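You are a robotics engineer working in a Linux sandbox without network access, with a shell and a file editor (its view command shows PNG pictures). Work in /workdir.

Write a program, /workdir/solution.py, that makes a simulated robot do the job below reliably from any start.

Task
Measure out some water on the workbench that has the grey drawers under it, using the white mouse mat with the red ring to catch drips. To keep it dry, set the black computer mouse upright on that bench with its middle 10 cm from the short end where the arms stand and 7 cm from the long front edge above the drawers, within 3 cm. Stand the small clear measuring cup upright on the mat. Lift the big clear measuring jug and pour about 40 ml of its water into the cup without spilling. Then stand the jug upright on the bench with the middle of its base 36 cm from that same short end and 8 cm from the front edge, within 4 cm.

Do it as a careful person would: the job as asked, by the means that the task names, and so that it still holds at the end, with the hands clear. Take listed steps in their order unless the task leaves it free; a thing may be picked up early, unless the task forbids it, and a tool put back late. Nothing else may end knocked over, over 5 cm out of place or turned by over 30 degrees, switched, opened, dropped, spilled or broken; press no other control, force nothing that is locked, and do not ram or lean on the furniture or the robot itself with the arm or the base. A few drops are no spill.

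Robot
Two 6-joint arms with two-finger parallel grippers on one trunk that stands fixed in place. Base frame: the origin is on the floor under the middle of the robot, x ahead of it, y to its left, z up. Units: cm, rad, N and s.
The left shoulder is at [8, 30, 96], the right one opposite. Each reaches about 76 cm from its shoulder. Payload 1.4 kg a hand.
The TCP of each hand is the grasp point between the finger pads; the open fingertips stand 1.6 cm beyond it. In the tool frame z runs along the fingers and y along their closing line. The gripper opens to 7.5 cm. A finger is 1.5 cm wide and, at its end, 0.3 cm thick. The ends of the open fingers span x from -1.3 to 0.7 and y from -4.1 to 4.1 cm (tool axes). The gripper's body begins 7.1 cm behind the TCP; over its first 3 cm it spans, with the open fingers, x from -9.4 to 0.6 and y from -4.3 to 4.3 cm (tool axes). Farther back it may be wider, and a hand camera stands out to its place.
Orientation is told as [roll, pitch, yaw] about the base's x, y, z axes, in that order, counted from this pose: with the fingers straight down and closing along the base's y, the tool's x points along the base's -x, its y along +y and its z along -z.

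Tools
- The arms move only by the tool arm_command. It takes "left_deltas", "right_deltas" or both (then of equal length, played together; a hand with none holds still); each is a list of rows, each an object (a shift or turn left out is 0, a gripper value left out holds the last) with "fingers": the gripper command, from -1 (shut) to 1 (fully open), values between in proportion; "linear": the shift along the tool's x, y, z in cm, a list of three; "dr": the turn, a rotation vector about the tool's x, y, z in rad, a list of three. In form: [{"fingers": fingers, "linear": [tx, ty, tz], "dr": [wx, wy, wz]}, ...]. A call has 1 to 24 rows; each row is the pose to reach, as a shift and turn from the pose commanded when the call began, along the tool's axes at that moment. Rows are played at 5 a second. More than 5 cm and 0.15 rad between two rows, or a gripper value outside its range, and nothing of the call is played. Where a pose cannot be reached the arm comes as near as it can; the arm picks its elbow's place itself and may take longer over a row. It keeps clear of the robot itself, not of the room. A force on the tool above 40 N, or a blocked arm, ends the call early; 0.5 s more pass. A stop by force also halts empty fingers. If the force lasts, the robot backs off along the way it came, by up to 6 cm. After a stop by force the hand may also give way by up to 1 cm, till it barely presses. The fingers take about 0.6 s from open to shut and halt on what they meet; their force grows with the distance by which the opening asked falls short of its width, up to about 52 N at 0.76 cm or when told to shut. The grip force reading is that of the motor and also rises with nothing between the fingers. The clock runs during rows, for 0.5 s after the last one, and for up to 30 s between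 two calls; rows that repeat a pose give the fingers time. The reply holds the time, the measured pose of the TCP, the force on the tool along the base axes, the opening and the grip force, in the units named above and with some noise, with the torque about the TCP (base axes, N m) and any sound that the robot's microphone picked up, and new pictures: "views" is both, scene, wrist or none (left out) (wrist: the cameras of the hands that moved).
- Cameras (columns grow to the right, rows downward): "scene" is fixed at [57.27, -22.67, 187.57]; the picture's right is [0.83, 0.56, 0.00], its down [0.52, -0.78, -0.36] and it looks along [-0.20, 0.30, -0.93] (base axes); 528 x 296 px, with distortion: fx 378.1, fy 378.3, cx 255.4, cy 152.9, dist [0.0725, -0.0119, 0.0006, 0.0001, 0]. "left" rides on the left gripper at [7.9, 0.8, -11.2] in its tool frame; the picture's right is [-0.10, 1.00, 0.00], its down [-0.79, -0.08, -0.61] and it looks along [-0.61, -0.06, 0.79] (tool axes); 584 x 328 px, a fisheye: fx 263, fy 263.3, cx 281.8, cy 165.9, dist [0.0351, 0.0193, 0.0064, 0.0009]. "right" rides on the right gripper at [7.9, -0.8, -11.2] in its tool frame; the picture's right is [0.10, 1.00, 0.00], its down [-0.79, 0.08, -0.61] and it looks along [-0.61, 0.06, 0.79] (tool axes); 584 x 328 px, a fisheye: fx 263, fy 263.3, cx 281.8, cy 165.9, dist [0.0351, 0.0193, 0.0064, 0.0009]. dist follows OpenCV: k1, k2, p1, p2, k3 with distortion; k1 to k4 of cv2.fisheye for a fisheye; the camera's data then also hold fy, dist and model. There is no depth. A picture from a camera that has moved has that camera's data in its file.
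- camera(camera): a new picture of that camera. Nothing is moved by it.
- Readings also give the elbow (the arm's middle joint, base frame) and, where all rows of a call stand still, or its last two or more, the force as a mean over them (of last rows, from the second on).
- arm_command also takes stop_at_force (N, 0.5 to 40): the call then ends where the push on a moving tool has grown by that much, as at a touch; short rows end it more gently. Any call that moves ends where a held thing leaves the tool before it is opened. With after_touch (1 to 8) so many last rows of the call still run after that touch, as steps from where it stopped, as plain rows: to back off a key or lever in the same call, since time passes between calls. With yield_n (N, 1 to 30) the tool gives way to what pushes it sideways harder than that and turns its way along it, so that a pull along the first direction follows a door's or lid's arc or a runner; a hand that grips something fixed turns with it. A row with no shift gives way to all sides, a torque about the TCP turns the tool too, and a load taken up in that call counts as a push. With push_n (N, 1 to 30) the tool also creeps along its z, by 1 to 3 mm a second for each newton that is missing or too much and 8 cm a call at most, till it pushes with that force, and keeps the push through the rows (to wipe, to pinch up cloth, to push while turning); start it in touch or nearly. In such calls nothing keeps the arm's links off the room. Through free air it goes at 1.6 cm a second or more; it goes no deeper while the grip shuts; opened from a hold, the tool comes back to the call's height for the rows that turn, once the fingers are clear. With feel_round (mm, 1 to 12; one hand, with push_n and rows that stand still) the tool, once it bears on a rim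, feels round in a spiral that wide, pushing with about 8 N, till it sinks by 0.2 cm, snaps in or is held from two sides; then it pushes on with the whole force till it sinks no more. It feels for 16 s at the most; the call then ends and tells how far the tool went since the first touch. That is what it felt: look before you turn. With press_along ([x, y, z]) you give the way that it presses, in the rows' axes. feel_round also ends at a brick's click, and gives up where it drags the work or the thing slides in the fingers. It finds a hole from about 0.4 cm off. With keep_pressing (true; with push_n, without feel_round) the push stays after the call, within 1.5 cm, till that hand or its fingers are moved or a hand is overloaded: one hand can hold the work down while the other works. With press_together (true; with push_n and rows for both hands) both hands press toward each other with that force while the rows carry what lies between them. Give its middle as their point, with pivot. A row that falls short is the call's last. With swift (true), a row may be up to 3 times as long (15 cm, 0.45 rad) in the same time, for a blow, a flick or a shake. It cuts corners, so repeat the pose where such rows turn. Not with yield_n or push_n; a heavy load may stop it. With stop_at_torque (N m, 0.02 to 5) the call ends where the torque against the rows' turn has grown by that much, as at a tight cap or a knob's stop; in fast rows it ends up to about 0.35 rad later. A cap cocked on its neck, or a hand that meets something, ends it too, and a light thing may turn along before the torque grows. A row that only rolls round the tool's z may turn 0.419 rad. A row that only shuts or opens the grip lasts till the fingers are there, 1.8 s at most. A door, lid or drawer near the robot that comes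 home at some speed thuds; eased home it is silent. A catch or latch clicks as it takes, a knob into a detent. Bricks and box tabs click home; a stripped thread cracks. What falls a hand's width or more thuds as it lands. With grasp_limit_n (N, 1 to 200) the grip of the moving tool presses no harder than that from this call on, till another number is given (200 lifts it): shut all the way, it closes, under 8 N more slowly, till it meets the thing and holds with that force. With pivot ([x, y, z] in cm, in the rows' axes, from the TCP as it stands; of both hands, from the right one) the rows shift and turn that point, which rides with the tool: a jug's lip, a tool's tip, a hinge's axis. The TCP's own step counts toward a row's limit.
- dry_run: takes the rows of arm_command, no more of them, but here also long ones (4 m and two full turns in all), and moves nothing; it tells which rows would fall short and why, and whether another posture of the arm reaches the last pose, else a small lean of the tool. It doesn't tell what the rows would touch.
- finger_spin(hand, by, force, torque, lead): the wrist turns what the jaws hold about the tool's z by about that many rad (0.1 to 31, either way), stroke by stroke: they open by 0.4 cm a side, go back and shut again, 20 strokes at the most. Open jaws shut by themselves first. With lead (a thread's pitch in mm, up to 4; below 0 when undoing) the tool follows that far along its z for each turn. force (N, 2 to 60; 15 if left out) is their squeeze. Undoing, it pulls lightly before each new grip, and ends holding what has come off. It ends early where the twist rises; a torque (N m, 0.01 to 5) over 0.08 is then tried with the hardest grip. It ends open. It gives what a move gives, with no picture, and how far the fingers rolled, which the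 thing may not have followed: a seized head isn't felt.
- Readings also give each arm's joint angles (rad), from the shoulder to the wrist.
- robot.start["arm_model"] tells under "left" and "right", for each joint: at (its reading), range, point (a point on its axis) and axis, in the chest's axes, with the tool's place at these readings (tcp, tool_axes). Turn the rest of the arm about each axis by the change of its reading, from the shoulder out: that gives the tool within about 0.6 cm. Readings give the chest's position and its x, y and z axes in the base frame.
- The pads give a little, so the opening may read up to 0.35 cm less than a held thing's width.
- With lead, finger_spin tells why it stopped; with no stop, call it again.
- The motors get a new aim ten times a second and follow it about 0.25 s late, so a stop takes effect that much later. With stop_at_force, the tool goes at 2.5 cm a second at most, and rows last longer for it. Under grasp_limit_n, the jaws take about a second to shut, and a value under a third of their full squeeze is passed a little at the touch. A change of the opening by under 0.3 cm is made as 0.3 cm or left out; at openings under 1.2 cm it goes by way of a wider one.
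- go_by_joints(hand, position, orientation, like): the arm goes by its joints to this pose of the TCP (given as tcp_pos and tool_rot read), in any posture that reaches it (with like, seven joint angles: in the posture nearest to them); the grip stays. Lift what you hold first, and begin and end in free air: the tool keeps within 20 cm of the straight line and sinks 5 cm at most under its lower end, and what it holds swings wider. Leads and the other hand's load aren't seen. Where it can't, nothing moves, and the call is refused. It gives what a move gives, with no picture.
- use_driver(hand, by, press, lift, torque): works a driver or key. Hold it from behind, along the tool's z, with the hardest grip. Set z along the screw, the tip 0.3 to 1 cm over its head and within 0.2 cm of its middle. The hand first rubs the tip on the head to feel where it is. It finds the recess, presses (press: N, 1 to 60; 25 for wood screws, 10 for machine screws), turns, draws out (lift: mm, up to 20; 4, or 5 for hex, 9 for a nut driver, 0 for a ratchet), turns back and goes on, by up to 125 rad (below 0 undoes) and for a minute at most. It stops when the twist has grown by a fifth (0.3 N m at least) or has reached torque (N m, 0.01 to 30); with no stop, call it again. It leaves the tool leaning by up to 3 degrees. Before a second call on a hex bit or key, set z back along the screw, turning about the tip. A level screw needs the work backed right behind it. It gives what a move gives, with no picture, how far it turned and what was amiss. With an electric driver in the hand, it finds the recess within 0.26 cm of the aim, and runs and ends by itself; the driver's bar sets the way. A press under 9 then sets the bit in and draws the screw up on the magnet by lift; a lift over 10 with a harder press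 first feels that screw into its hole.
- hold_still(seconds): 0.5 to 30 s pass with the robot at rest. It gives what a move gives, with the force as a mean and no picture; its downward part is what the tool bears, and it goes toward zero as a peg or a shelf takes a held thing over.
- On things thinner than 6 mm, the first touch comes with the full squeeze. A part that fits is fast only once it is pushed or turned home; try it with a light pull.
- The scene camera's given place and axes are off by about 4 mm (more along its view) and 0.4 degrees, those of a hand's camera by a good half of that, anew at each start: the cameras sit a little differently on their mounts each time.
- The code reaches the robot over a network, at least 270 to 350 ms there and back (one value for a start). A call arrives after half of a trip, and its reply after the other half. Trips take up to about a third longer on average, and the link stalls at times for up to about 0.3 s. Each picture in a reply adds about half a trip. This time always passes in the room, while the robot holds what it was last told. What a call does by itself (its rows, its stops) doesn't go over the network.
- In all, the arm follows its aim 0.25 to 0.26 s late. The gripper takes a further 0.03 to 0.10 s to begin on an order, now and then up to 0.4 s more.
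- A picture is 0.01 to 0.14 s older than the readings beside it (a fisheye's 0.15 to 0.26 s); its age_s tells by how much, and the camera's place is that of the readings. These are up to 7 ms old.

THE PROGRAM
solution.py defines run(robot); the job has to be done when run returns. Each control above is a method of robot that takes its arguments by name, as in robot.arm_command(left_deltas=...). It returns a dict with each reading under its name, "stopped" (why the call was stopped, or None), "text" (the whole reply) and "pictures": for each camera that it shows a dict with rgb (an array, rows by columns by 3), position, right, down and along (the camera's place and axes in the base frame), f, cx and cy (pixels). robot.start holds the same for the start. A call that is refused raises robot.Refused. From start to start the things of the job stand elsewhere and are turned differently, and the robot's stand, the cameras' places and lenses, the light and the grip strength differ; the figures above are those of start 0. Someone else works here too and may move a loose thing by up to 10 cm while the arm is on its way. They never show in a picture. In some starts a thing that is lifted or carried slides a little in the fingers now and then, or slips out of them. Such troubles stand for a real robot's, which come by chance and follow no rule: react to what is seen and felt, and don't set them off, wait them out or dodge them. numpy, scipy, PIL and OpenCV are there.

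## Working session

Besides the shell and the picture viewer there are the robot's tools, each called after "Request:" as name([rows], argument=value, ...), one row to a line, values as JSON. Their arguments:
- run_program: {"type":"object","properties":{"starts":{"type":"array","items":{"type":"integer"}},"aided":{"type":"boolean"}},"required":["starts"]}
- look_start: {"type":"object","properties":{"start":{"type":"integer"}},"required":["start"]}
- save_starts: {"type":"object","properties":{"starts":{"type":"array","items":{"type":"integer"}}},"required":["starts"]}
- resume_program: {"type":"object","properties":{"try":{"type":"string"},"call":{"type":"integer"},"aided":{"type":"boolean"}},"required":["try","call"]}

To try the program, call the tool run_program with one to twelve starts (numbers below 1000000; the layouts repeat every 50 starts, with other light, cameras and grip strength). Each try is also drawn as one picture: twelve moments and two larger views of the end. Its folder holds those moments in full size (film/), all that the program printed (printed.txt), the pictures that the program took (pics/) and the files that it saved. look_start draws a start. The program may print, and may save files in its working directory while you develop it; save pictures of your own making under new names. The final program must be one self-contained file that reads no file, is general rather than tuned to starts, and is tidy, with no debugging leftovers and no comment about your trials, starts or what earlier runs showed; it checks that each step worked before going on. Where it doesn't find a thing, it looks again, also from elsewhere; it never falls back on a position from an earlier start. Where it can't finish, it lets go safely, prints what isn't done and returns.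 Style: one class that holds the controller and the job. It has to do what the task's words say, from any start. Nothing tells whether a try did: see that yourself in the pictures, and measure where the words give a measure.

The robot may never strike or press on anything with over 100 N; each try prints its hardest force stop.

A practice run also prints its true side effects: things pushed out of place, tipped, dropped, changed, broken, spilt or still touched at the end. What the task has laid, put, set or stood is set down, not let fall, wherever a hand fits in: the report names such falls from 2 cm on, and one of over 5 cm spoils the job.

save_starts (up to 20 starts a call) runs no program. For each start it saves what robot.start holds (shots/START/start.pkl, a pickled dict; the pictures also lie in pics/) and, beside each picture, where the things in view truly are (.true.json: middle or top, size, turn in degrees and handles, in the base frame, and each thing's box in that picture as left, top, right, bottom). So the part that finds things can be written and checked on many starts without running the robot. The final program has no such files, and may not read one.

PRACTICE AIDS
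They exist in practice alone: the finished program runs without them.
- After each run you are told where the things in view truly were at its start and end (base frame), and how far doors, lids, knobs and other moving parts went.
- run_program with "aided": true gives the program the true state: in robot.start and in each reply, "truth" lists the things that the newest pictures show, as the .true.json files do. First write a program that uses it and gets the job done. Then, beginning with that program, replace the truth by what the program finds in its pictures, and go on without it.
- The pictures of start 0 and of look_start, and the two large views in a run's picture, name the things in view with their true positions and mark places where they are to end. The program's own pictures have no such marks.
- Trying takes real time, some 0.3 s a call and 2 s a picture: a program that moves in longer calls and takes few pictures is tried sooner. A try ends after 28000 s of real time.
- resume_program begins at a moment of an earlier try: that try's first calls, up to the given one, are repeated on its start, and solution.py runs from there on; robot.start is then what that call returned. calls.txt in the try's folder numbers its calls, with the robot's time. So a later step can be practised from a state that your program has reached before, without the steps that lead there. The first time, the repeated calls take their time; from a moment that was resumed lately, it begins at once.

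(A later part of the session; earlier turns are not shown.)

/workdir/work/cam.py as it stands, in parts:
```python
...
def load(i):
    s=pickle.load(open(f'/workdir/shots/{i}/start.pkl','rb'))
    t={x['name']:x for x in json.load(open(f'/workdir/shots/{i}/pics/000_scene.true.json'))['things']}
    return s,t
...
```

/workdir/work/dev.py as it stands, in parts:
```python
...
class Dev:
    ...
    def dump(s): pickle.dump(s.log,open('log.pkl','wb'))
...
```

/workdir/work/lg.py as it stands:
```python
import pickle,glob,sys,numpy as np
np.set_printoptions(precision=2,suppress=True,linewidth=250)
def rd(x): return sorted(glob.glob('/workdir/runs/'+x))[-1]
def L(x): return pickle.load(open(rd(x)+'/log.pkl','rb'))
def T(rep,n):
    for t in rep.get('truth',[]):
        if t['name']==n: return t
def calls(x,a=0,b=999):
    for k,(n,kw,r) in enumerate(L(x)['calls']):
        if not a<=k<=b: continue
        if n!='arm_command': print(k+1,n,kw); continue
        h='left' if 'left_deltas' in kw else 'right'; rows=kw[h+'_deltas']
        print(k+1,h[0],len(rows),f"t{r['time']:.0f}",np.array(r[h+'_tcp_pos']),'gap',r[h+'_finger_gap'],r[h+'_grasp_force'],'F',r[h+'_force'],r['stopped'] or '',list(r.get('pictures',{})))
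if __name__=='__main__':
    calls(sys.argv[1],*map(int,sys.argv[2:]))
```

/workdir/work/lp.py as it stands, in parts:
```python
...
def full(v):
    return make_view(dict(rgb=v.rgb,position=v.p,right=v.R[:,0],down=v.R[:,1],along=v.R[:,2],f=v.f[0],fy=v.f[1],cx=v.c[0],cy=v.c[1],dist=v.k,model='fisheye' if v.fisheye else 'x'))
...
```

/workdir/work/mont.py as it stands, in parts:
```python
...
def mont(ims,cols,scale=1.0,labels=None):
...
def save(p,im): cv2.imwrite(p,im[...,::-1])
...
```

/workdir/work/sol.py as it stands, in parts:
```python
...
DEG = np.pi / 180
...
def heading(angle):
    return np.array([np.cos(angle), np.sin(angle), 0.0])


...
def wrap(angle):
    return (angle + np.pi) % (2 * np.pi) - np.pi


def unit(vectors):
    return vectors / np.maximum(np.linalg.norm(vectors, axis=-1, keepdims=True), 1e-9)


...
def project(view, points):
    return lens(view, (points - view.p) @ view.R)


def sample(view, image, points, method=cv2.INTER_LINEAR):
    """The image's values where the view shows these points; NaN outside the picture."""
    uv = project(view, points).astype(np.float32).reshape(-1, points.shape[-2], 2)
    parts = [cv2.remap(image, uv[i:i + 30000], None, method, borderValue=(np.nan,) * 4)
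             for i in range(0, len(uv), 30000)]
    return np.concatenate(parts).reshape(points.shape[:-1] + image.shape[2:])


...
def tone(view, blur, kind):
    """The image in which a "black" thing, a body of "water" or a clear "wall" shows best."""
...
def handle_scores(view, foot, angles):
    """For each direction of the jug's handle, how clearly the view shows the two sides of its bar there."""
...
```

```bash
cd /workdir/work; cat th.py; python th.py 026_start321; python - <<'EOF'
from lg import *
G=L('026_start321')
for k,(n,kw,r) in enumerate(G['calls']):
    J=T(r,'measuring jug')
    if J and 60<k: print(k+1,J['centre'],J['yaw'],J['tilt'],J['foot_top_z'],'gap',r.get('left_finger_gap'),r.get('left_grasp_force'),(T(r,'mouse pad') or {}).get('centre')) if (k<130 or 160<k<215 or k>270) and k%1==0 and n=='camera' or k in(68,123,168,175,188,194) else None
EOF
grep -n "miss" ../runs/026_start325/notes.txt | head -20; grep -h "jug taken" ../runs/02[0-6]*/notes.txt | cut -d' ' -f5 | tr '\n' ' '
```

```text
import sys
from lg import *; import sol,wrap
from sol import *
def inhand(run):
    g=L(run); N=g['notes']
    cup=[n for n in N if n[1]=='watch'][-1]
    off=np.array(T(g['calls'][cup[0]-1][2],'measuring cup')['centre'])-cup[3]; off[2]=0
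    print(run,'off',off); M=np.array([-1.5,0,7.25])
    for n in N:
        if n[1]=='track':
            t=T(g['calls'][n[0]-1][2],'measuring jug'); d=n[6]; p,f,R=d.gripped; f2,R2=slid(p,f,R,d.slip); c=np.array(t['centre'])-off
            print(n[0],'tilt %.0f %.0f true %d'%(np.arccos(R[2,2])/DEG,np.arccos(R2[2,2])/DEG,t['tilt']),'true-nominal',(c-f-R@M)@R,'true-fit',(c-f2-R2@M)@R,'yaw %.0f %.0f true %d'%(bearing(-R[:,0])/DEG,bearing(-R2[:,0])/DEG,t['yaw']))
if __name__=='__main__':
    for r in sys.argv[1:]: inhand(r)
026_start321 off [ 0.55 -0.05  0.  ]
96 tilt 0 9 true 9 true-nominal [-0.17  1.14 -0.88] true-fit [-0.07 -0.1  -0.1 ] yaw -135 -131 true -134
101 tilt 32 32 true 33 true-nominal [-0.37  1.7  -1.13] true-fit [0.13 0.19 0.09] yaw -174 -170 true -171
105 tilt 9 2 true 1 true-nominal [-0.39  1.75 -0.77] true-fit [ 0.09  0.03 -0.12] yaw -137 -132 true -136
146 tilt 1 1 true 2 true-nominal [-0.04  0.95 -2.02] true-fit [ 0.29 -0.15  0.05] yaw -134 -131 true -127
150 tilt 0 1 true 2 true-nominal [-0.21  0.84 -1.95] true-fit [ 0.17 -0.32  0.06] yaw -138 -136 true -131
212 tilt 1 3 true 3 true-nominal [-0.42  1.03 -0.4 ] true-fit [ 0.25 -0.12  0.05] yaw -135 -131 true -134
217 tilt 31 32 true 32 true-nominal [-0.46  1.06 -0.54] true-fit [0.1  0.2  0.09] yaw -173 -171 true -172
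220 tilt 42 43 true 43 true-nominal [-0.36  1.01 -0.52] true-fit [0.02 0.11 0.18] yaw -172 -167 true -171
224 tilt 47 48 true 49 true-nominal [-0.23  1.16 -0.39] true-fit [ 0.17  0.26 -0.1 ] yaw -176 -175 true -174
278 tilt 2 11 true 10 true-nominal [-0.42  2.34 -0.16] true-fit [ 0.43 -0.02  0.21] yaw -135 -129 true -132
65 [58.1, 27.1, 99.2] -132.0 0 [92.0, 106.5] gap None None [54.3, 1.8, 92.1]
66 [58.1, 27.1, 99.2] -132.0 0 [92.0, 106.5] gap None None [54.3, 1.8, 92.1]
67 [58.1, 27.1, 99.2] -132.0 0 [92.0, 106.5] gap None None [54.3, 1.8, 92.1]
69 [58.1, 27.1, 99.2] -132.0 0 [92.0, 106.5] gap 0.0 38.0 [54.3, 1.8, 92.1]
77 [58.1, 27.1, 99.2] -132.0 0 [92.0, 106.5] gap None None [54.3, 1.8, 92.1]
80 [58.1, 27.1, 99.2] -132.0 0 [92.0, 106.5] gap None None [54.3, 1.8, 92.1]
95 [51.0, 20.6, 102.7] -134.0 9 [94.3, 111.2] gap None None [54.3, 1.8, 92.1]
96 [51.0, 20.6, 102.7] -134.0 9 [94.3, 111.2] gap None None [54.3, 1.8, 92.1]
100 [41.6, -0.4, 105.5] -171.0 33 [94.6, 116.3] gap None None [54.3, 1.8, 92.1]
101 [41.6, -0.4, 105.5] -171.0 33 [94.6, 116.3] gap None None [54.3, 1.8, 92.1]
104 [51.7, 20.3, 104.1] -136.0 1 [96.7, 111.5] gap None None [54.3, 1.8, 92.1]
105 [51.7, 20.3, 104.1] -136.0 1 [96.7, 111.5] gap None None [54.3, 1.8, 92.1]
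120 [52.8, 19.9, 99.2] -138.0 0 [92.0, 106.5] gap None None [54.3, 1.8, 92.1]
121 [52.8, 19.9, 99.2] -138.0 0 [92.0, 106.5] gap None None [54.3, 1.8, 92.1]
122 [52.8, 19.9, 99.2] -138.0 0 [92.0, 106.5] gap None None [54.3, 1.8, 92.1]
124 [52.8, 19.9, 99.2] -138.0 0 [92.0, 106.5] gap 0.0 39.9 [54.3, 1.8, 92.1]
164 [52.9, 20.0, 99.2] -130.0 0 [92.0, 106.5] gap None None [54.3, 1.8, 92.1]
165 [52.9, 20.0, 99.2] -130.0 0 [92.0, 106.5] gap None None [54.3, 1.8, 92.1]
166 [52.9, 20.0, 99.2] -130.0 0 [92.0, 106.5] gap None None [54.3, 1.8, 92.1]
169 [52.9, 20.0, 99.2] -130.0 0 [92.0, 106.5] gap 0.0 40.9 [54.3, 1.8, 92.1]
176 [52.9, 20.0, 99.2] -130.0 0 [92.0, 106.5] gap 0.0 40.2 [54.3, 1.8, 92.1]
179 [52.2, 19.2, 99.2] -106.0 0 [92.0, 106.5] gap None None [54.3, 1.5, 92.1]
185 [52.2, 19.2, 99.2] -106.0 0 [92.0, 106.5] gap None None [54.3, 1.5, 92.1]
186 [52.2, 19.2, 99.2] -106.0 0 [92.0, 106.5] gap None None [54.3, 1.5, 92.1]
187 [52.2, 19.2, 99.2] -106.0 0 [92.0, 106.5] gap None None [54.3, 1.5, 92.1]
189 [52.2, 19.2, 99.2] -106.0 0 [92.0, 106.5] gap 0.0 38.3 [54.3, 1.5, 92.1]
195 [52.2, 19.2, 99.2] -106.0 0 [92.0, 106.5] gap 0.0 38.3 [54.3, 1.5, 92.1]
197 [52.2, 19.2, 99.2] -106.0 0 [92.0, 106.5] gap None None [54.3, 1.5, 92.1]
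200 [52.2, 19.2, 99.2] -106.0 0 [92.0, 106.5] gap None None [54.3, 1.5, 92.1]
211 [51.1, 20.4, 103.8] -134.0 3 [96.1, 111.5] gap None None [54.4, 1.2, 92.1]
212 [51.1, 20.4, 103.8] -134.0 3 [96.1, 111.5] gap None None [54.4, 1.2, 92.1]
272 [44.0, -0.2, 103.0] -167.0 58 [91.6, 114.4] gap None None [54.4, 1.2, 92.1]
274 [44.5, -0.2, 102.4] -168.0 54 [90.9, 113.9] gap None None [54.4, 1.2, 92.1]
277 [51.0, 20.9, 104.2] -132.0 10 [96.0, 112.5] gap None None [54.4, 1.2, 92.1]
278 [51.0, 20.9, 104.2] -132.0 10 [96.0, 112.5] gap None None [54.4, 1.2, 92.1]
290 [52.5, 20.2, 99.2] -138.0 0 [92.0, 106.5] gap None None [54.4, 1.2, 92.1]
291 [52.5, 20.2, 99.2] -138.0 0 [92.0, 106.5] gap None None [54.4, 1.2, 92.1]
294 [52.5, 20.2, 99.2] -138.0 0 [92.0, 106.5] gap None None [54.4, 1.2, 92.1]
297 [52.5, 20.2, 99.2] -138.0 0 [92.0, 106.5] gap None None [54.4, 1.2, 92.1]
21:64 t108 miss 1.34 [ 51.77  -4.34 105.19]
22:64 t108 miss 2.33 [ 52.53  -5.23 103.71]
23:64 t108 miss 3.25 [ 53.29  -6.13 102.24]
24:64 t108 miss 3.92 [ 53.9   -6.85 101.05]
25:64 t108 miss 4.40 [ 54.36  -7.38 100.16]
80:178 t266 miss 0.71 [ 55.21  -7.76 101.76]
81:178 t266 miss 1.46 [ 53.75  -9.04 102.01]
82:178 t266 miss 2.40 [ 52.1  -10.5  102.29]
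0.96 0.96 0.96 0.99 0.92 0.96 0.97 0.96 0.94 0.99 0.97 0.97 0.97 0.96 0.99 0.94 0.96 0.92 0.97 0.96 0.96 0.97 0.96 0.97 0.88 0.97 0.88 0.96 0.96 0.97 0.97 0.97 0.97 0.96 
```

```bash
cd /workdir/work; cat lp.py | head -12; cat mont.py; cat > hd.py <<'EOF'
from lg import *; from sol import *; from lp import full; import os,pickle
D=[]
for d in sorted(glob.glob('/workdir/runs/0[12]*')):
    r=os.path.basename(d)
    if r<'017': continue
    try: G=L(r)
    except Exception: continue
    for n in G['notes']:
        if n[1]=='jug' and len(n)>7:
            J=[T(c[2],'measuring jug') for c in G['calls'][:n[0]] if T(c[2],'measuring jug')]
            if not J: continue
            wide=[m for m in G['notes'] if m[1]=='jug wide' and m[0]<=n[0]][-1]
            D.append(dict(run=r,k=n[0],foot=n[3],level=n[4],views=n[7],wide=wide[4:6],yaw=J[-1]['yaw'],tilt=J[-1]['tilt']))
pickle.dump(D,open('hd.pkl','wb')); print(len(D))
A=np.arange(-180,180,0.5)*DEG
for d in D:
    S=np.array([handle_scores(full(v),d['foot'],A) for v in d['views']]); s=S.mean(0); e=abs(wrap(A-d['yaw']*DEG))/DEG
    i=np.where(e<6,s,-9).argmax(); j=np.where(e>12,s,-9).argmax()
    print(d['run'],d['k'],d['yaw'],'err %.0f'%(wrap(A[s.argmax()]-d['yaw']*DEG)/DEG),'true %.2f'%s[i],S[:,i],'other %.2f at %.0f'%(s[j],A[j]/DEG),S[:,j])
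EOF
python hd.py
```

```text
import sys
from lg import *; from mont import *; import sol
from sol import *
def full(v):
    return make_view(dict(rgb=v.rgb,position=v.p,right=v.R[:,0],down=v.R[:,1],along=v.R[:,2],f=v.f[0],fy=v.f[1],cx=v.c[0],cy=v.c[1],dist=v.k,model='fisheye' if v.fisheye else 'x'))
def cases(run):
    g=L(run); N=g['notes']
    kt=[n for n in N if n[1]=='jug taken'][-1]; k0=kt[0]; load=kt[4]
    w=[n for n in N if n[1]=='watch'][-1]; cup=w[3]; r0=full(([n for n in N if n[1]=='bare'] or [w])[-1][-1])
    s0=[make_view(r['pictures']['scene']) for n,kw,r in g['calls'][w[0]:k0] if n=='camera' and 'scene' in r['pictures']][0]
    j=Job.__new__(Job); j.robot=SimpleNamespace(start=g['start']); j.reply=g['start']; arm=j.make_arm('left')
    for n in N:
import pickle,sys,numpy as np,cv2
def mont(ims,cols,scale=1.0,labels=None):
    ims=[cv2.resize(i,None,fx=scale,fy=scale,interpolation=cv2.INTER_CUBIC if scale>1 else cv2.INTER_AREA) for i in ims]
    h=max(i.shape[0] for i in ims); w=max(i.shape[1] for i in ims)
    rows=(len(ims)+cols-1)//cols
    out=np.zeros((rows*h,cols*w,3),np.uint8)
    for k,i in enumerate(ims):
        i=np.ascontiguousarray(i)
        if labels: cv2.putText(i,str(labels[k]),(3,16),0,0.55,(255,255,0),2)
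        out[k//cols*h:k//cols*h+i.shape[0],k%cols*w:k%cols*w+i.shape[1]]=i
    return out
def save(p,im): cv2.imwrite(p,im[...,::-1])
if __name__=='__main__':
    for b in range(5):
        ids=range(b*12,b*12+12)
        save(f'work/m{b}.png',mont([pickle.load(open(f'shots/{i}/start.pkl','rb'))['pictures']['scene']['rgb'] for i in ids],3,1,list(ids)))
62Traceback (most recent call last):
  File "/workdir/work/hd.py", line 17, in <module>
    S=np.array([handle_scores(full(v),d['foot'],A) for v in d['views']]); s=S.mean(0); e=abs(wrap(A-d['yaw']*DEG))/DEG
                                                            ~^^^^^^^^^
TypeError: 'numpy.float64' object is not iterable
```

```bash
cd /workdir/work; sed -i "s/if n\[1\]=='jug' and len(n)>7:/if n[1]=='jug' and len(n)>7 and isinstance(n[7],list):/" hd.py; python hd.py
```

```text
36
019_start31 74 -135.0 err -2 true 0.24 [ 0.75  0.21 -0.25] other 0.11 at -123 [ 0.01  0.36 -0.04]
020_start15 72 -135.0 err 2 true 0.35 [ 0.8   0.47 -0.23] other 0.12 at -102 [-0.01  0.36  0.  ]
020_start15 128 -136.0 err -0 true 0.35 [ 0.78  0.29 -0.02] other 0.07 at -68 [0.21 0.   0.  ]
020_start15 182 -137.0 err 2 true 0.27 [0.54 0.14 0.13] other 0.11 at -104 [-0.04  0.38  0.  ]
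020_start17 75 44.0 err 3 true 0.31 [0.   0.33 0.61] other 0.13 at 78 [-0.02 -0.08  0.49]
020_start39 76 -135.0 err 2 true 0.24 [ 0.71  0.36 -0.34] other 0.13 at -110 [0.02 0.04 0.34]
020_start46 83 40.0 err 2 true 0.20 [0.   0.18 0.42] other 0.05 at 26 [0.   0.   0.15]
020_start8 71 -135.0 err 2 true 0.25 [ 0.72  0.33 -0.29] other 0.12 at -111 [ 0.03 -0.02  0.34]
021_start10 75 -135.0 err -2 true 0.27 [ 0.76  0.3  -0.24] other 0.20 at -123 [0.03 0.5  0.08]
021_start20 71 -135.0 err 2 true 0.33 [ 0.76  0.54 -0.31] other 0.11 at -123 [-0.01  0.3   0.05]
021_start27 69 36.0 err 3 true 0.25 [0.   0.12 0.63] other 0.04 at -86 [0.04 0.08 0.  ]
021_start3 71 53.0 err -2 true 0.32 [0.   0.5  0.47] other 0.05 at 174 [0.   0.   0.15]
022_start101 96 -135.0 err 1 true 0.31 [ 0.77  0.33 -0.18] other 0.14 at -123 [0.   0.31 0.11]
022_start102 78 -135.0 err 1 true 0.32 [ 0.79  0.48 -0.32] other 0.20 at -123 [0.03 0.52 0.06]
022_start106 68 43.0 err 0 true 0.27 [0.   0.27 0.53] other 0.06 at -130 [ 0.03 -0.01  0.17]
022_start107 76 -135.0 err 2 true 0.31 [ 0.73  0.56 -0.37] other 0.11 at -123 [ 0.01  0.43 -0.1 ]
022_start109 67 -135.0 err 0 true 0.28 [ 0.66  0.42 -0.22] other 0.11 at -103 [0.04 0.3  0.  ]
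022_start111 85 -132.0 err 0 true 0.25 [ 0.76  0.3  -0.32] other 0.15 at -120 [-0.05  0.24  0.24]
022_start113 78 -134.0 err 1 true 0.39 [0.66 0.34 0.15] other 0.06 at -106 [0.03 0.15 0.  ]
022_start137 69 38.0 err 2 true 0.28 [0.   0.24 0.61] other 0.06 at 88 [ 0.   -0.01  0.2 ]
022_start142 69 51.0 err -0 true 0.32 [0.   0.47 0.49] other 0.05 at 176 [0.   0.   0.16]
022_start148 72 49.0 err -2 true 0.23 [0.   0.29 0.42] other 0.08 at -154 [0.   0.07 0.17]
024_start17 117 46.0 err -1 true 0.25 [0.   0.37 0.37] other 0.09 at 82 [-0.06 -0.03  0.35]
026_start312 70 43.0 err -3 true 0.31 [0.   0.32 0.62] other 0.04 at -162 [0.   0.09 0.03]
026_start319 86 -141.0 err 2 true 0.47 [0.74 0.51 0.16] other 0.17 at -128 [-0.01  0.52  0.  ]
026_start321 75 -132.0 err 11 true 0.18 [ 0.68  0.08 -0.23] other 0.13 at -120 [0.04 0.3  0.03]
026_start321 130 -138.0 err 1 true 0.22 [ 0.69  0.11 -0.15] other 0.11 at -117 [-0.01  0.12  0.2 ]
026_start321 176 -130.0 err 42 true 0.11 [ 0.68 -0.12 -0.21] other 0.14 at -88 [ 0.57 -0.15  0.  ]
026_start321 195 -106.0 err 15 true 0.14 [0.27 0.15 0.01] other 0.21 at -91 [0.58 0.06 0.  ]
026_start323 75 -135.0 err 0 true 0.22 [ 0.65  0.41 -0.39] other 0.08 at -104 [0.01 0.23 0.  ]
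026_start324 99 -135.0 err -1 true 0.30 [ 0.77  0.51 -0.38] other 0.17 at -123 [ 0.01  0.53 -0.02]
026_start325 79 -135.0 err 1 true 0.31 [ 0.73  0.43 -0.22] other 0.13 at -103 [0.04 0.34 0.  ]
026_start326 82 -135.0 err 0 true 0.26 [ 0.72  0.41 -0.35] other 0.13 at -123 [0.02 0.31 0.07]
026_start328 69 -135.0 err -2 true 0.26 [ 0.68  0.33 -0.22] other 0.18 at -123 [0.03 0.43 0.07]
026_start329 68 -125.0 err -1 true 0.32 [ 0.61  0.43 -0.09] other 0.18 at -94 [ 0.62 -0.08  0.  ]
026_start330 73 39.0 err -2 true 0.18 [0.   0.   0.54] other 0.06 at -132 [0.   0.01 0.17]
```

```bash
cd /workdir/work; cat > hv.py <<'EOF'
from lg import *; from sol import *; from lp import full; from mont import *
D=pickle.load(open('hd.pkl','rb')); ims=[];lab=[]
for key in sys.argv[1:]:
    d=[d for d in D if f"{d['run']}:{d['k']}".endswith(key)][0]
    for v in d['views']:
        v=full(v); ac=unit(np.cross(d['foot']-v.p,UP)); u=np.arange(-14,14,0.07); z=np.arange(17,-2,-0.07)
        im=np.nan_to_num(sample(v,v.rgb.astype(np.float32),d['foot']+u[None,:,None]*ac+z[:,None,None]*UP)).astype(np.uint8)
        b=d['foot']+9.5*heading(d['yaw']*DEG); ray=b-v.p; n=np.cross(UP,ac); t=((d['foot']-v.p)@n)/(ray@n); x=int(((v.p+t*ray-d['foot'])@ac+14)/0.07)
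        cv2.line(im,(x,255),(x,270),(0,255,0),2); ims.append(im); lab.append(key)
save('a.png',mont(ims,3,1,lab))
EOF
rm -f a.png; python hv.py 321:75 321:176 321:195 330:73
```

```text
(no output)
```

View /workdir/work/a.png

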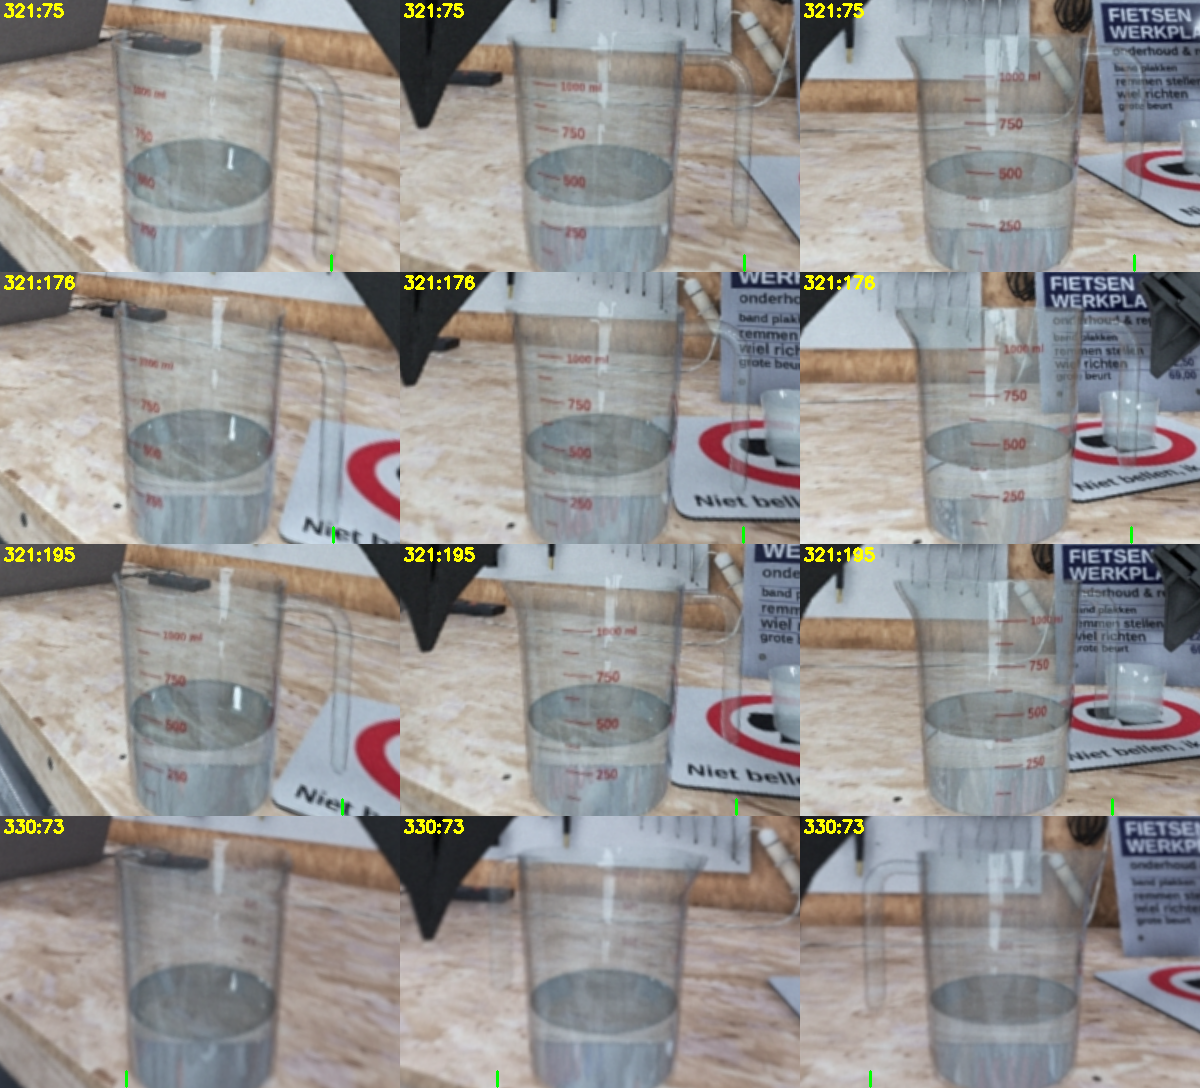

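```bash
cd /workdir/work; cat > h2.py <<'EOF'
from lg import *; from sol import *; from lp import full; from mont import *
D=pickle.load(open('hd.pkl','rb'))
for d in D: d['V']=[full(v) for v in d['views']]+[full(d['wide'][1]),full(d['wide'][0])]
def path(top=13.2,rad=2.6,z0=3.8,inner=6.4,n=72):
    a=np.linspace(0,np.pi/2,12); P=np.vstack([[9.5,z0],np.c_[9.5-rad+rad*np.cos(a),top-rad+rad*np.sin(a)],[inner,top]])
    l=np.r_[0,np.cumsum(np.linalg.norm(np.diff(P,axis=0),axis=1))]; t=np.linspace(0,l[-1],n)
    return np.c_[np.interp(t,l,P[:,0]),np.zeros(n),np.interp(t,l,P[:,1])]
def sides(view,foot,angles,P):
    R=rot(angles[:,None]*UP).transpose(0,2,1)
    pts=foot+P@R; ac=unit(np.cross(np.gradient(pts,axis=1),pts-view.p)); broad=(ac*R[:,1:2]).sum(2,keepdims=True)
    return pts,ac,np.hypot(1.1*broad,0.68*np.sqrt(1-broad**2))
if __name__=='__main__':
    ims=[]
    for key in sys.argv[1:]:
        d=[d for d in D if f"{d['run']}:{d['k']}".endswith(key)][0]
        for v in d['V'][:4]:
            pts,ac,half=sides(v,d['foot'],np.array([d['yaw']*DEG]),path()); c=project(v,pts[0]).mean(0).astype(int)
            im=cv2.resize(v.rgb,None,fx=3,fy=3,interpolation=cv2.INTER_CUBIC)
            for s in(-1,1):
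                for u in project(v,(pts+s*half*ac)[0,::4]): cv2.circle(im,tuple((u*3+1).astype(int)),1,(0,255,0),-1)
            im=np.pad(im,((300,300),(300,300),(0,0))); ims.append(im[c[1]*3+300-190:c[1]*3+300+190,c[0]*3+300-150:c[0]*3+300+150])
    save('a.png',mont(ims,4))
EOF
rm -f a.png; python h2.py 321:176 312:70 325:79
```

```text
(no output)
```

View /workdir/work/a.png

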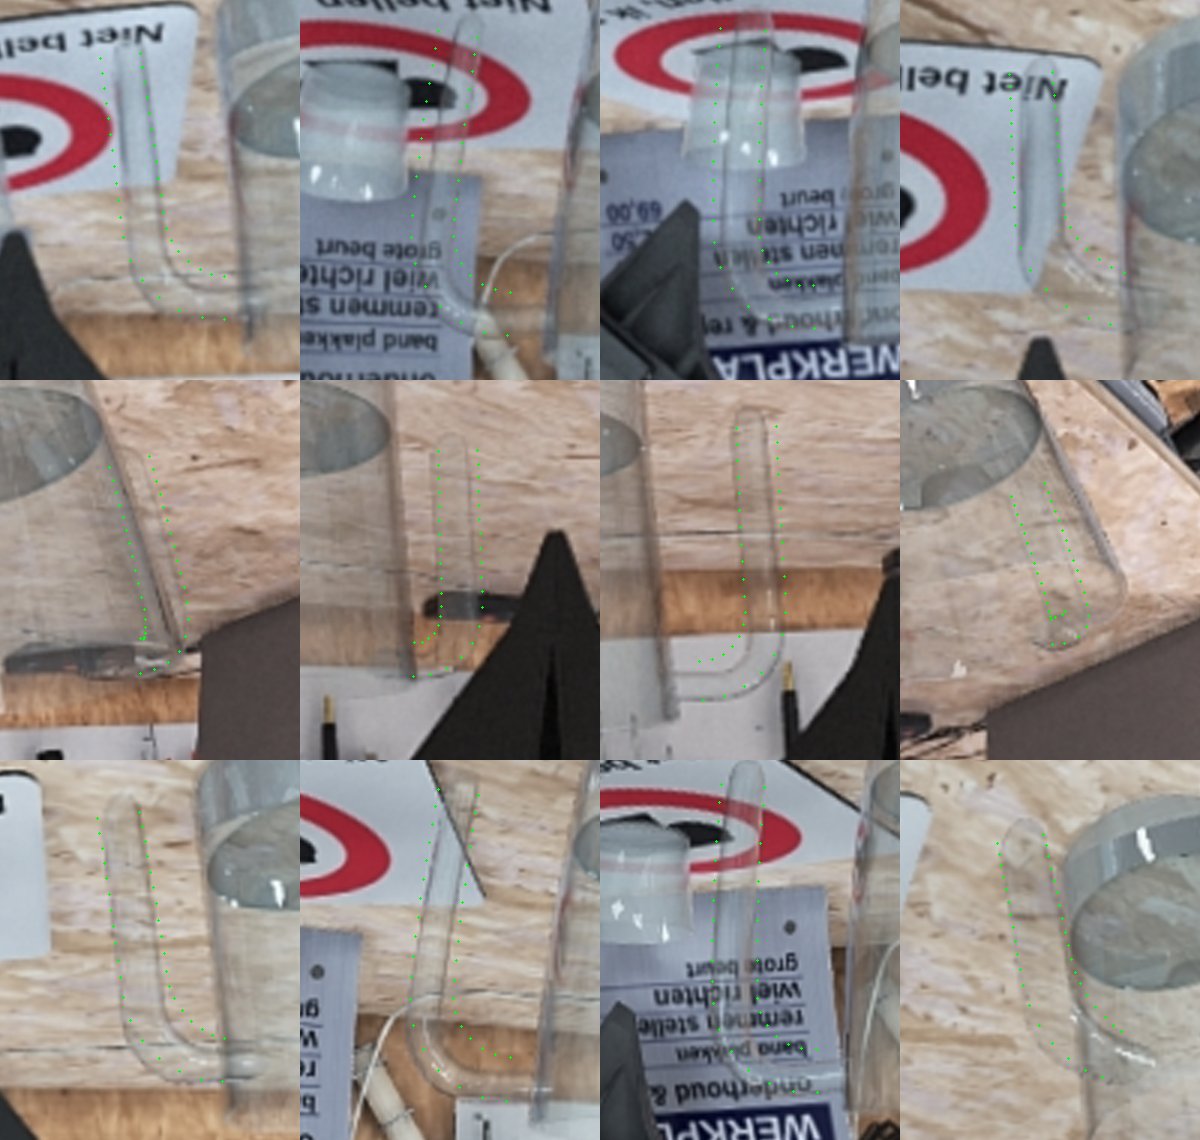

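```bash
cd /workdir/work; cat > h3.py <<'EOF'
from h2 import *
from scipy.optimize import minimize
for d in D:
    for v in d['V']:
        v.g=cv2.GaussianBlur(v.log.mean(2),(0,0),0.5); v.w=tone(v,0.6,'water')
def geo(x,n=72):
    reach,top,rad,a,b,lean=x; t=np.linspace(0,np.pi/2,12)
    P=np.vstack([[reach+lean,3.8],np.c_[reach-rad+rad*np.cos(t),top-rad+rad*np.sin(t)],[6.4,top]])
    l=np.r_[0,np.cumsum(np.linalg.norm(np.diff(P,axis=0),axis=1))]; t=np.linspace(0,l[-1],n)
    return np.c_[np.interp(t,l,P[:,0]),np.zeros(n),np.interp(t,l,P[:,1])],a,b
def score(v,foot,angles,x,w=0.22,mode='ridge',clip=0.06):
    P,a,b=geo(x); R=rot(angles[:,None]*UP).transpose(0,2,1)
    pts=foot+P@R; ac=unit(np.cross(np.gradient(pts,axis=1),pts-v.p)); broad=(ac*R[:,1:2]).sum(2,keepdims=True); half=np.hypot(b*broad,a*np.sqrt(1-broad**2))
    side=unit(np.cross(foot-v.p,UP)); out=[]
    for s in(-1,1):
        i,m,o=(sample(v,v.g,pts+s*(half+k*w)*ac) for k in(-1,0,1))
        free=abs((pts+s*half*ac-foot)@side)>6.4
        f=lambda y:np.nan_to_num(y*free).reshape(len(angles),-1,8).mean(2)
        r=f((i+o)/2-m) if mode=='ridge' else np.minimum(f(i-m),f(o-m)) if mode=='min' else f(o-m)
        out.append(np.clip(r/clip,-1,1).mean(1))
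    return (out[0]+out[1])/2
if __name__=='__main__':
    E=D[::2]
    def cost(x): return -np.mean([np.mean([score(v,d['foot'],(d['yaw']+np.array([-1.5,0,1.5]))*DEG,x) for v in d['V'][:4]],0).max() for d in E])
    x0=np.array([9.35,13.4,2.5,0.6,1.0,0]); print(cost(np.array([9.5,13.2,2.6,.68,1.1,0])),cost(x0))
    r=minimize(cost,x0,method='Nelder-Mead',options=dict(initial_simplex=np.vstack([x0,x0+0.12*np.eye(6)]),maxfev=160)); print(r.x,r.fun)
EOF
time python h3.py
```

```text
-0.03816135 -0.06834127
[ 9.65 13.41  1.77  0.45  1.12 -0.3 ] -0.37109407782554626
real	0m9.156s
user	0m8.832s
sys	0m0.496s
```

```bash
cd /workdir/work; cat > h4.py <<'EOF'
from h3 import *
u=np.arange(5,12,0.025); z=np.arange(15,2,-0.025); ims=[]
for vi,far in((2,1),(1,1),(1,0),(2,0),(0,0)):
    acc=[]
    for d in D:
        if (abs(d['yaw'])<90)!=far or 'start321' in d['run']: continue
        v=d['V'][vi]; im=sample(v,v.g,d['foot']+u[None,:,None]*heading(d['yaw']*DEG)+z[:,None,None]*UP); im=np.nan_to_num(im,nan=5); acc.append(im-cv2.GaussianBlur(im,(0,0),25))
    m=np.clip(128+1100*np.median(acc,0),0,255).astype(np.uint8); m=np.dstack([m]*3).copy()
    for x in range(6,12): cv2.line(m,(int((x-5)*40),510),(int((x-5)*40),520),(0,255,0),1)
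    for y in range(3,15): cv2.line(m,(0,int((15-y)*40)),(10,int((15-y)*40)),(0,255,0),1)
    ims.append(m)
save('a.png',mont(ims,5))
EOF
rm -f a.png; python h4.py
```

```text
(no output)
```

View /workdir/work/a.png

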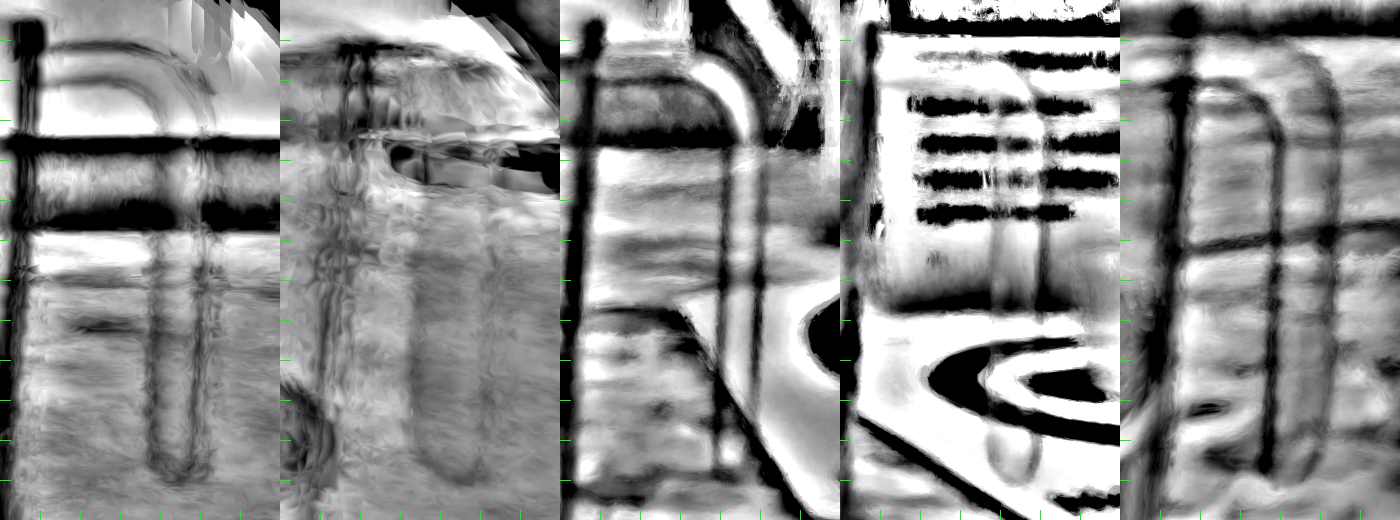

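```bash
cd /workdir/work; cat > h5.py <<'EOF'
from h3 import *
A=np.arange(-180,180,1.0)*DEG; x=[9.65,13.4,1.9,0.45,1.1,-0.27]
def ev(name,f,show=False):
    o=[]
    for d in D:
        S=f(d); s=S.mean(0); e=abs(wrap(A-d['yaw']*DEG))/DEG; i=np.where(e<5,s,-9).argmax(); j=np.where(e>10,s,-9).argmax(); err=wrap(A[s.argmax()]-d['yaw']*DEG)/DEG
        o.append((err,s[i],s[j],s[i]/s[j]))
        if show: print(d['run'][9:],d['k'],d['yaw'],'err %.0f true %.2f'%(err,s[i]),S[:,i],'other %.2f at %.0f'%(s[j],A[j]/DEG))
    o=np.array(o); print(name,'err rms %.1f max %.0f'%(np.sqrt((o[:,0]**2).mean()),abs(o[:,0]).max()),'true min %.2f mean %.2f'%(o[:,1].min(),o[:,1].mean()),'other max %.2f'%o[:,2].max(),'ratio',np.sort(o[:,3])[:5])
def tol(v,d,t,**k):
    side=unit(np.cross(d['foot']-v.p,UP)); return np.max([score(v,d['foot']+s*side,A,x,**k) for s in t],0)
if __name__=='__main__':
  for nv in(3,4):
    for k in(dict(),dict(w=0.3),dict(w=0.3,mode='min'),dict(w=0.3,clip=0.03),dict(w=0.3,mode='out')):
        for t in([0],[-.12,0,.12]):
            ev(f'{nv} {k} {t}',lambda d:np.array([tol(v,d,t,**k) for v in d['V'][:nv]]))
EOF
time python h5.py
```

```text
3 {} [0] err rms 2.9 max 9 true min 0.24 mean 0.48 other max 0.37 ratio [0.74 1.03 1.03 1.26 1.28]
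3 {} [-0.12, 0, 0.12] err rms 2.1 max 4 true min 0.35 mean 0.58 other max 0.43 ratio [1.25 1.35 1.37 1.42 1.52]
3 {'w': 0.3} [0] err rms 2.3 max 9 true min 0.22 mean 0.52 other max 0.38 ratio [0.92 1.05 1.2  1.21 1.22]
3 {'w': 0.3} [-0.12, 0, 0.12] err rms 2.4 max 6 true min 0.41 mean 0.60 other max 0.46 ratio [1.25 1.29 1.47 1.48 1.51]
3 {'w': 0.3, 'mode': 'min'} [0] err rms 35.1 max 96 true min -0.12 mean 0.21 other max 0.13 ratio [-3.74 -0.5  -0.07  0.18  0.39]
3 {'w': 0.3, 'mode': 'min'} [-0.12, 0, 0.12] err rms 2.2 max 4 true min 0.12 mean 0.31 other max 0.16 ratio [1.41 1.41 1.58 2.29 2.42]
3 {'w': 0.3, 'clip': 0.03} [0] err rms 3.7 max 17 true min 0.20 mean 0.57 other max 0.48 ratio [0.81 1.   1.07 1.39 1.42]
3 {'w': 0.3, 'clip': 0.03} [-0.12, 0, 0.12] err rms 2.4 max 6 true min 0.40 mean 0.65 other max 0.54 ratio [1.21 1.24 1.25 1.37 1.5 ]
3 {'w': 0.3, 'mode': 'out'} [0] err rms 10.9 max 47 true min 0.03 mean 0.38 other max 0.41 ratio [0.1  0.42 0.76 0.88 0.99]
3 {'w': 0.3, 'mode': 'out'} [-0.12, 0, 0.12] err rms 17.3 max 70 true min 0.20 mean 0.45 other max 0.41 ratio [0.58 0.82 0.83 0.92 0.94]
4 {} [0] err rms 2.9 max 9 true min 0.17 mean 0.37 other max 0.28 ratio [0.72 0.99 1.26 1.32 1.53]
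4 {} [-0.12, 0, 0.12] err rms 2.1 max 4 true min 0.31 mean 0.44 other max 0.34 ratio [1.31 1.32 1.44 1.5  1.59]
4 {'w': 0.3} [0] err rms 2.3 max 9 true min 0.23 mean 0.40 other max 0.29 ratio [0.89 1.22 1.26 1.46 1.55]
4 {'w': 0.3} [-0.12, 0, 0.12] err rms 2.4 max 6 true min 0.34 mean 0.46 other max 0.35 ratio [1.19 1.31 1.43 1.44 1.48]
4 {'w': 0.3, 'mode': 'min'} [0] err rms 32.4 max 131 true min -0.06 mean 0.16 other max 0.10 ratio [-2.56 -1.09 -0.14  0.21  0.54]
4 {'w': 0.3, 'mode': 'min'} [-0.12, 0, 0.12] err rms 2.2 max 4 true min 0.04 mean 0.23 other max 0.12 ratio [1.36 1.41 2.29 2.42 2.72]
4 {'w': 0.3, 'clip': 0.03} [0] err rms 2.4 max 9 true min 0.22 mean 0.44 other max 0.36 ratio [0.94 1.2  1.35 1.42 1.45]
4 {'w': 0.3, 'clip': 0.03} [-0.12, 0, 0.12] err rms 2.8 max 9 true min 0.35 mean 0.50 other max 0.42 ratio [1.13 1.2  1.26 1.31 1.33]
4 {'w': 0.3, 'mode': 'out'} [0] err rms 35.6 max 178 true min 0.10 mean 0.30 other max 0.35 ratio [0.39 0.52 0.7  0.75 0.86]
4 {'w': 0.3, 'mode': 'out'} [-0.12, 0, 0.12] err rms 15.1 max 70 true min 0.15 mean 0.35 other max 0.36 ratio [0.54 0.69 0.76 0.83 0.84]/workdir/work/h5.py:7: RuntimeWarning: divide by zero encountered in scalar divide
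  o.append((err,s[i],s[j],s[i]/s[j]))

real	0m59.149s
user	0m53.649s
sys	0m5.601s
```

```bash
cd /workdir/work; cat > h6.py <<'EOF'
from h5 import *
import h3
def score2(v,foot,angles,w=0.25,mix=0.5,clip=0.06,band=0.5,run=8,t=(-.12,0,.12),behind=1):
    P,a,b=geo(x); R=rot(angles[:,None]*UP).transpose(0,2,1)
    pts=foot+P@R; ac=unit(np.cross(np.gradient(pts,axis=1),pts-v.p)); broad=(ac*R[:,1:2]).sum(2,keepdims=True); half=np.hypot(b*broad,a*np.sqrt(1-broad**2))
    side=unit(np.cross(foot-v.p,UP)); res=[]
    E=np.stack([pts-half*ac,pts+half*ac]); lat=abs((E-foot)@side)*np.linalg.norm((foot-v.p)[:2])/((E-v.p)@np.cross(UP,side))
    free=abs(lat-5.5)>band+0.3
    for sh in t:
        i,m,o=(sample(v,v.g,E+sh*side+k*w*ac) for k in(-1,0,1))
        p,q=(np.nan_to_num((y-m)*free).reshape(2,len(angles),-1,run).mean(3) for y in(i,o))
        res.append(np.clip((mix*np.minimum(p,q)+(1-mix)*(p+q)/2)/clip,-1,1).mean((0,2)))
    return np.max(res,0)
if __name__=='__main__':
  for nv in(3,4):
    for k in(dict(),dict(mix=0),dict(mix=1),dict(run=12),dict(t=(-.16,-.08,0,.08,.16)),dict(t=(-.2,-.1,0,.1,.2)),dict(w=0.35),dict(clip=0.1)):
        ev(f'{nv} {k}',lambda d:np.array([score2(v,d['foot'],A,**k) for v in d['V'][:nv]]))
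EOF
time python h6.py 2>&1 | grep -v -i warn
```

```text
3 {} err rms 2.0 max 4 true min 0.26 mean 0.47 other max 0.26 ratio [1.17 1.85 2.17 2.38 2.45]
3 {'mix': 0} err rms 2.1 max 6 true min 0.39 mean 0.62 other max 0.43 ratio [1.31 1.49 1.52 1.55 1.63]
3 {'mix': 1} err rms 2.7 max 11 true min 0.06 mean 0.32 other max 0.09 ratio [-82.31 -24.18 -18.7  -17.9  -17.88]
3 {'run': 12} err rms 2.1 max 4 true min 0.24 mean 0.49 other max 0.27 ratio [1.23 2.1  2.12 2.47 2.49]
3 {'t': (-0.16, -0.08, 0, 0.08, 0.16)} err rms 2.0 max 4 true min 0.26 mean 0.49 other max 0.29 ratio [1.28 1.81 2.14 2.31 2.6 ]
3 {'t': (-0.2, -0.1, 0, 0.1, 0.2)} err rms 2.3 max 4 true min 0.26 mean 0.49 other max 0.28 ratio [1.29 1.84 2.06 2.31 2.5 ]
3 {'w': 0.35} err rms 2.0 max 6 true min 0.29 mean 0.49 other max 0.28 ratio [1.41 1.87 2.2  2.38 2.42]
3 {'clip': 0.1} err rms 1.7 max 4 true min 0.17 mean 0.38 other max 0.20 ratio [1.13 1.69 2.28 2.46 2.49]
4 {} err rms 1.6 max 4 true min 0.23 mean 0.41 other max 0.21 ratio [1.74 2.45 2.47 2.79 2.85]
4 {'mix': 0} err rms 1.7 max 6 true min 0.37 mean 0.56 other max 0.34 ratio [1.36 1.47 1.64 1.74 1.77]
4 {'mix': 1} err rms 1.6 max 4 true min 0.08 mean 0.27 other max 0.02 ratio [-32.84 -15.71 -14.64 -12.6  -11.65]
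4 {'run': 12} err rms 1.7 max 4 true min 0.22 mean 0.43 other max 0.21 ratio [1.55 2.26 2.69 2.79 2.92]
4 {'t': (-0.16, -0.08, 0, 0.08, 0.16)} err rms 1.8 max 4 true min 0.24 mean 0.43 other max 0.23 ratio [1.73 2.13 2.58 2.61 2.67]
4 {'t': (-0.2, -0.1, 0, 0.1, 0.2)} err rms 1.8 max 4 true min 0.24 mean 0.43 other max 0.22 ratio [1.59 2.2  2.45 2.67 2.7 ]
4 {'w': 0.35} err rms 1.7 max 6 true min 0.32 mean 0.44 other max 0.18 ratio [1.92 2.34 2.37 3.11 3.11]
4 {'clip': 0.1} err rms 1.6 max 4 true min 0.15 mean 0.33 other max 0.15 ratio [-171.91    1.53    2.44    2.63    2.74]
real	1m32.529s
user	1m4.359s
sys	0m28.274s
```

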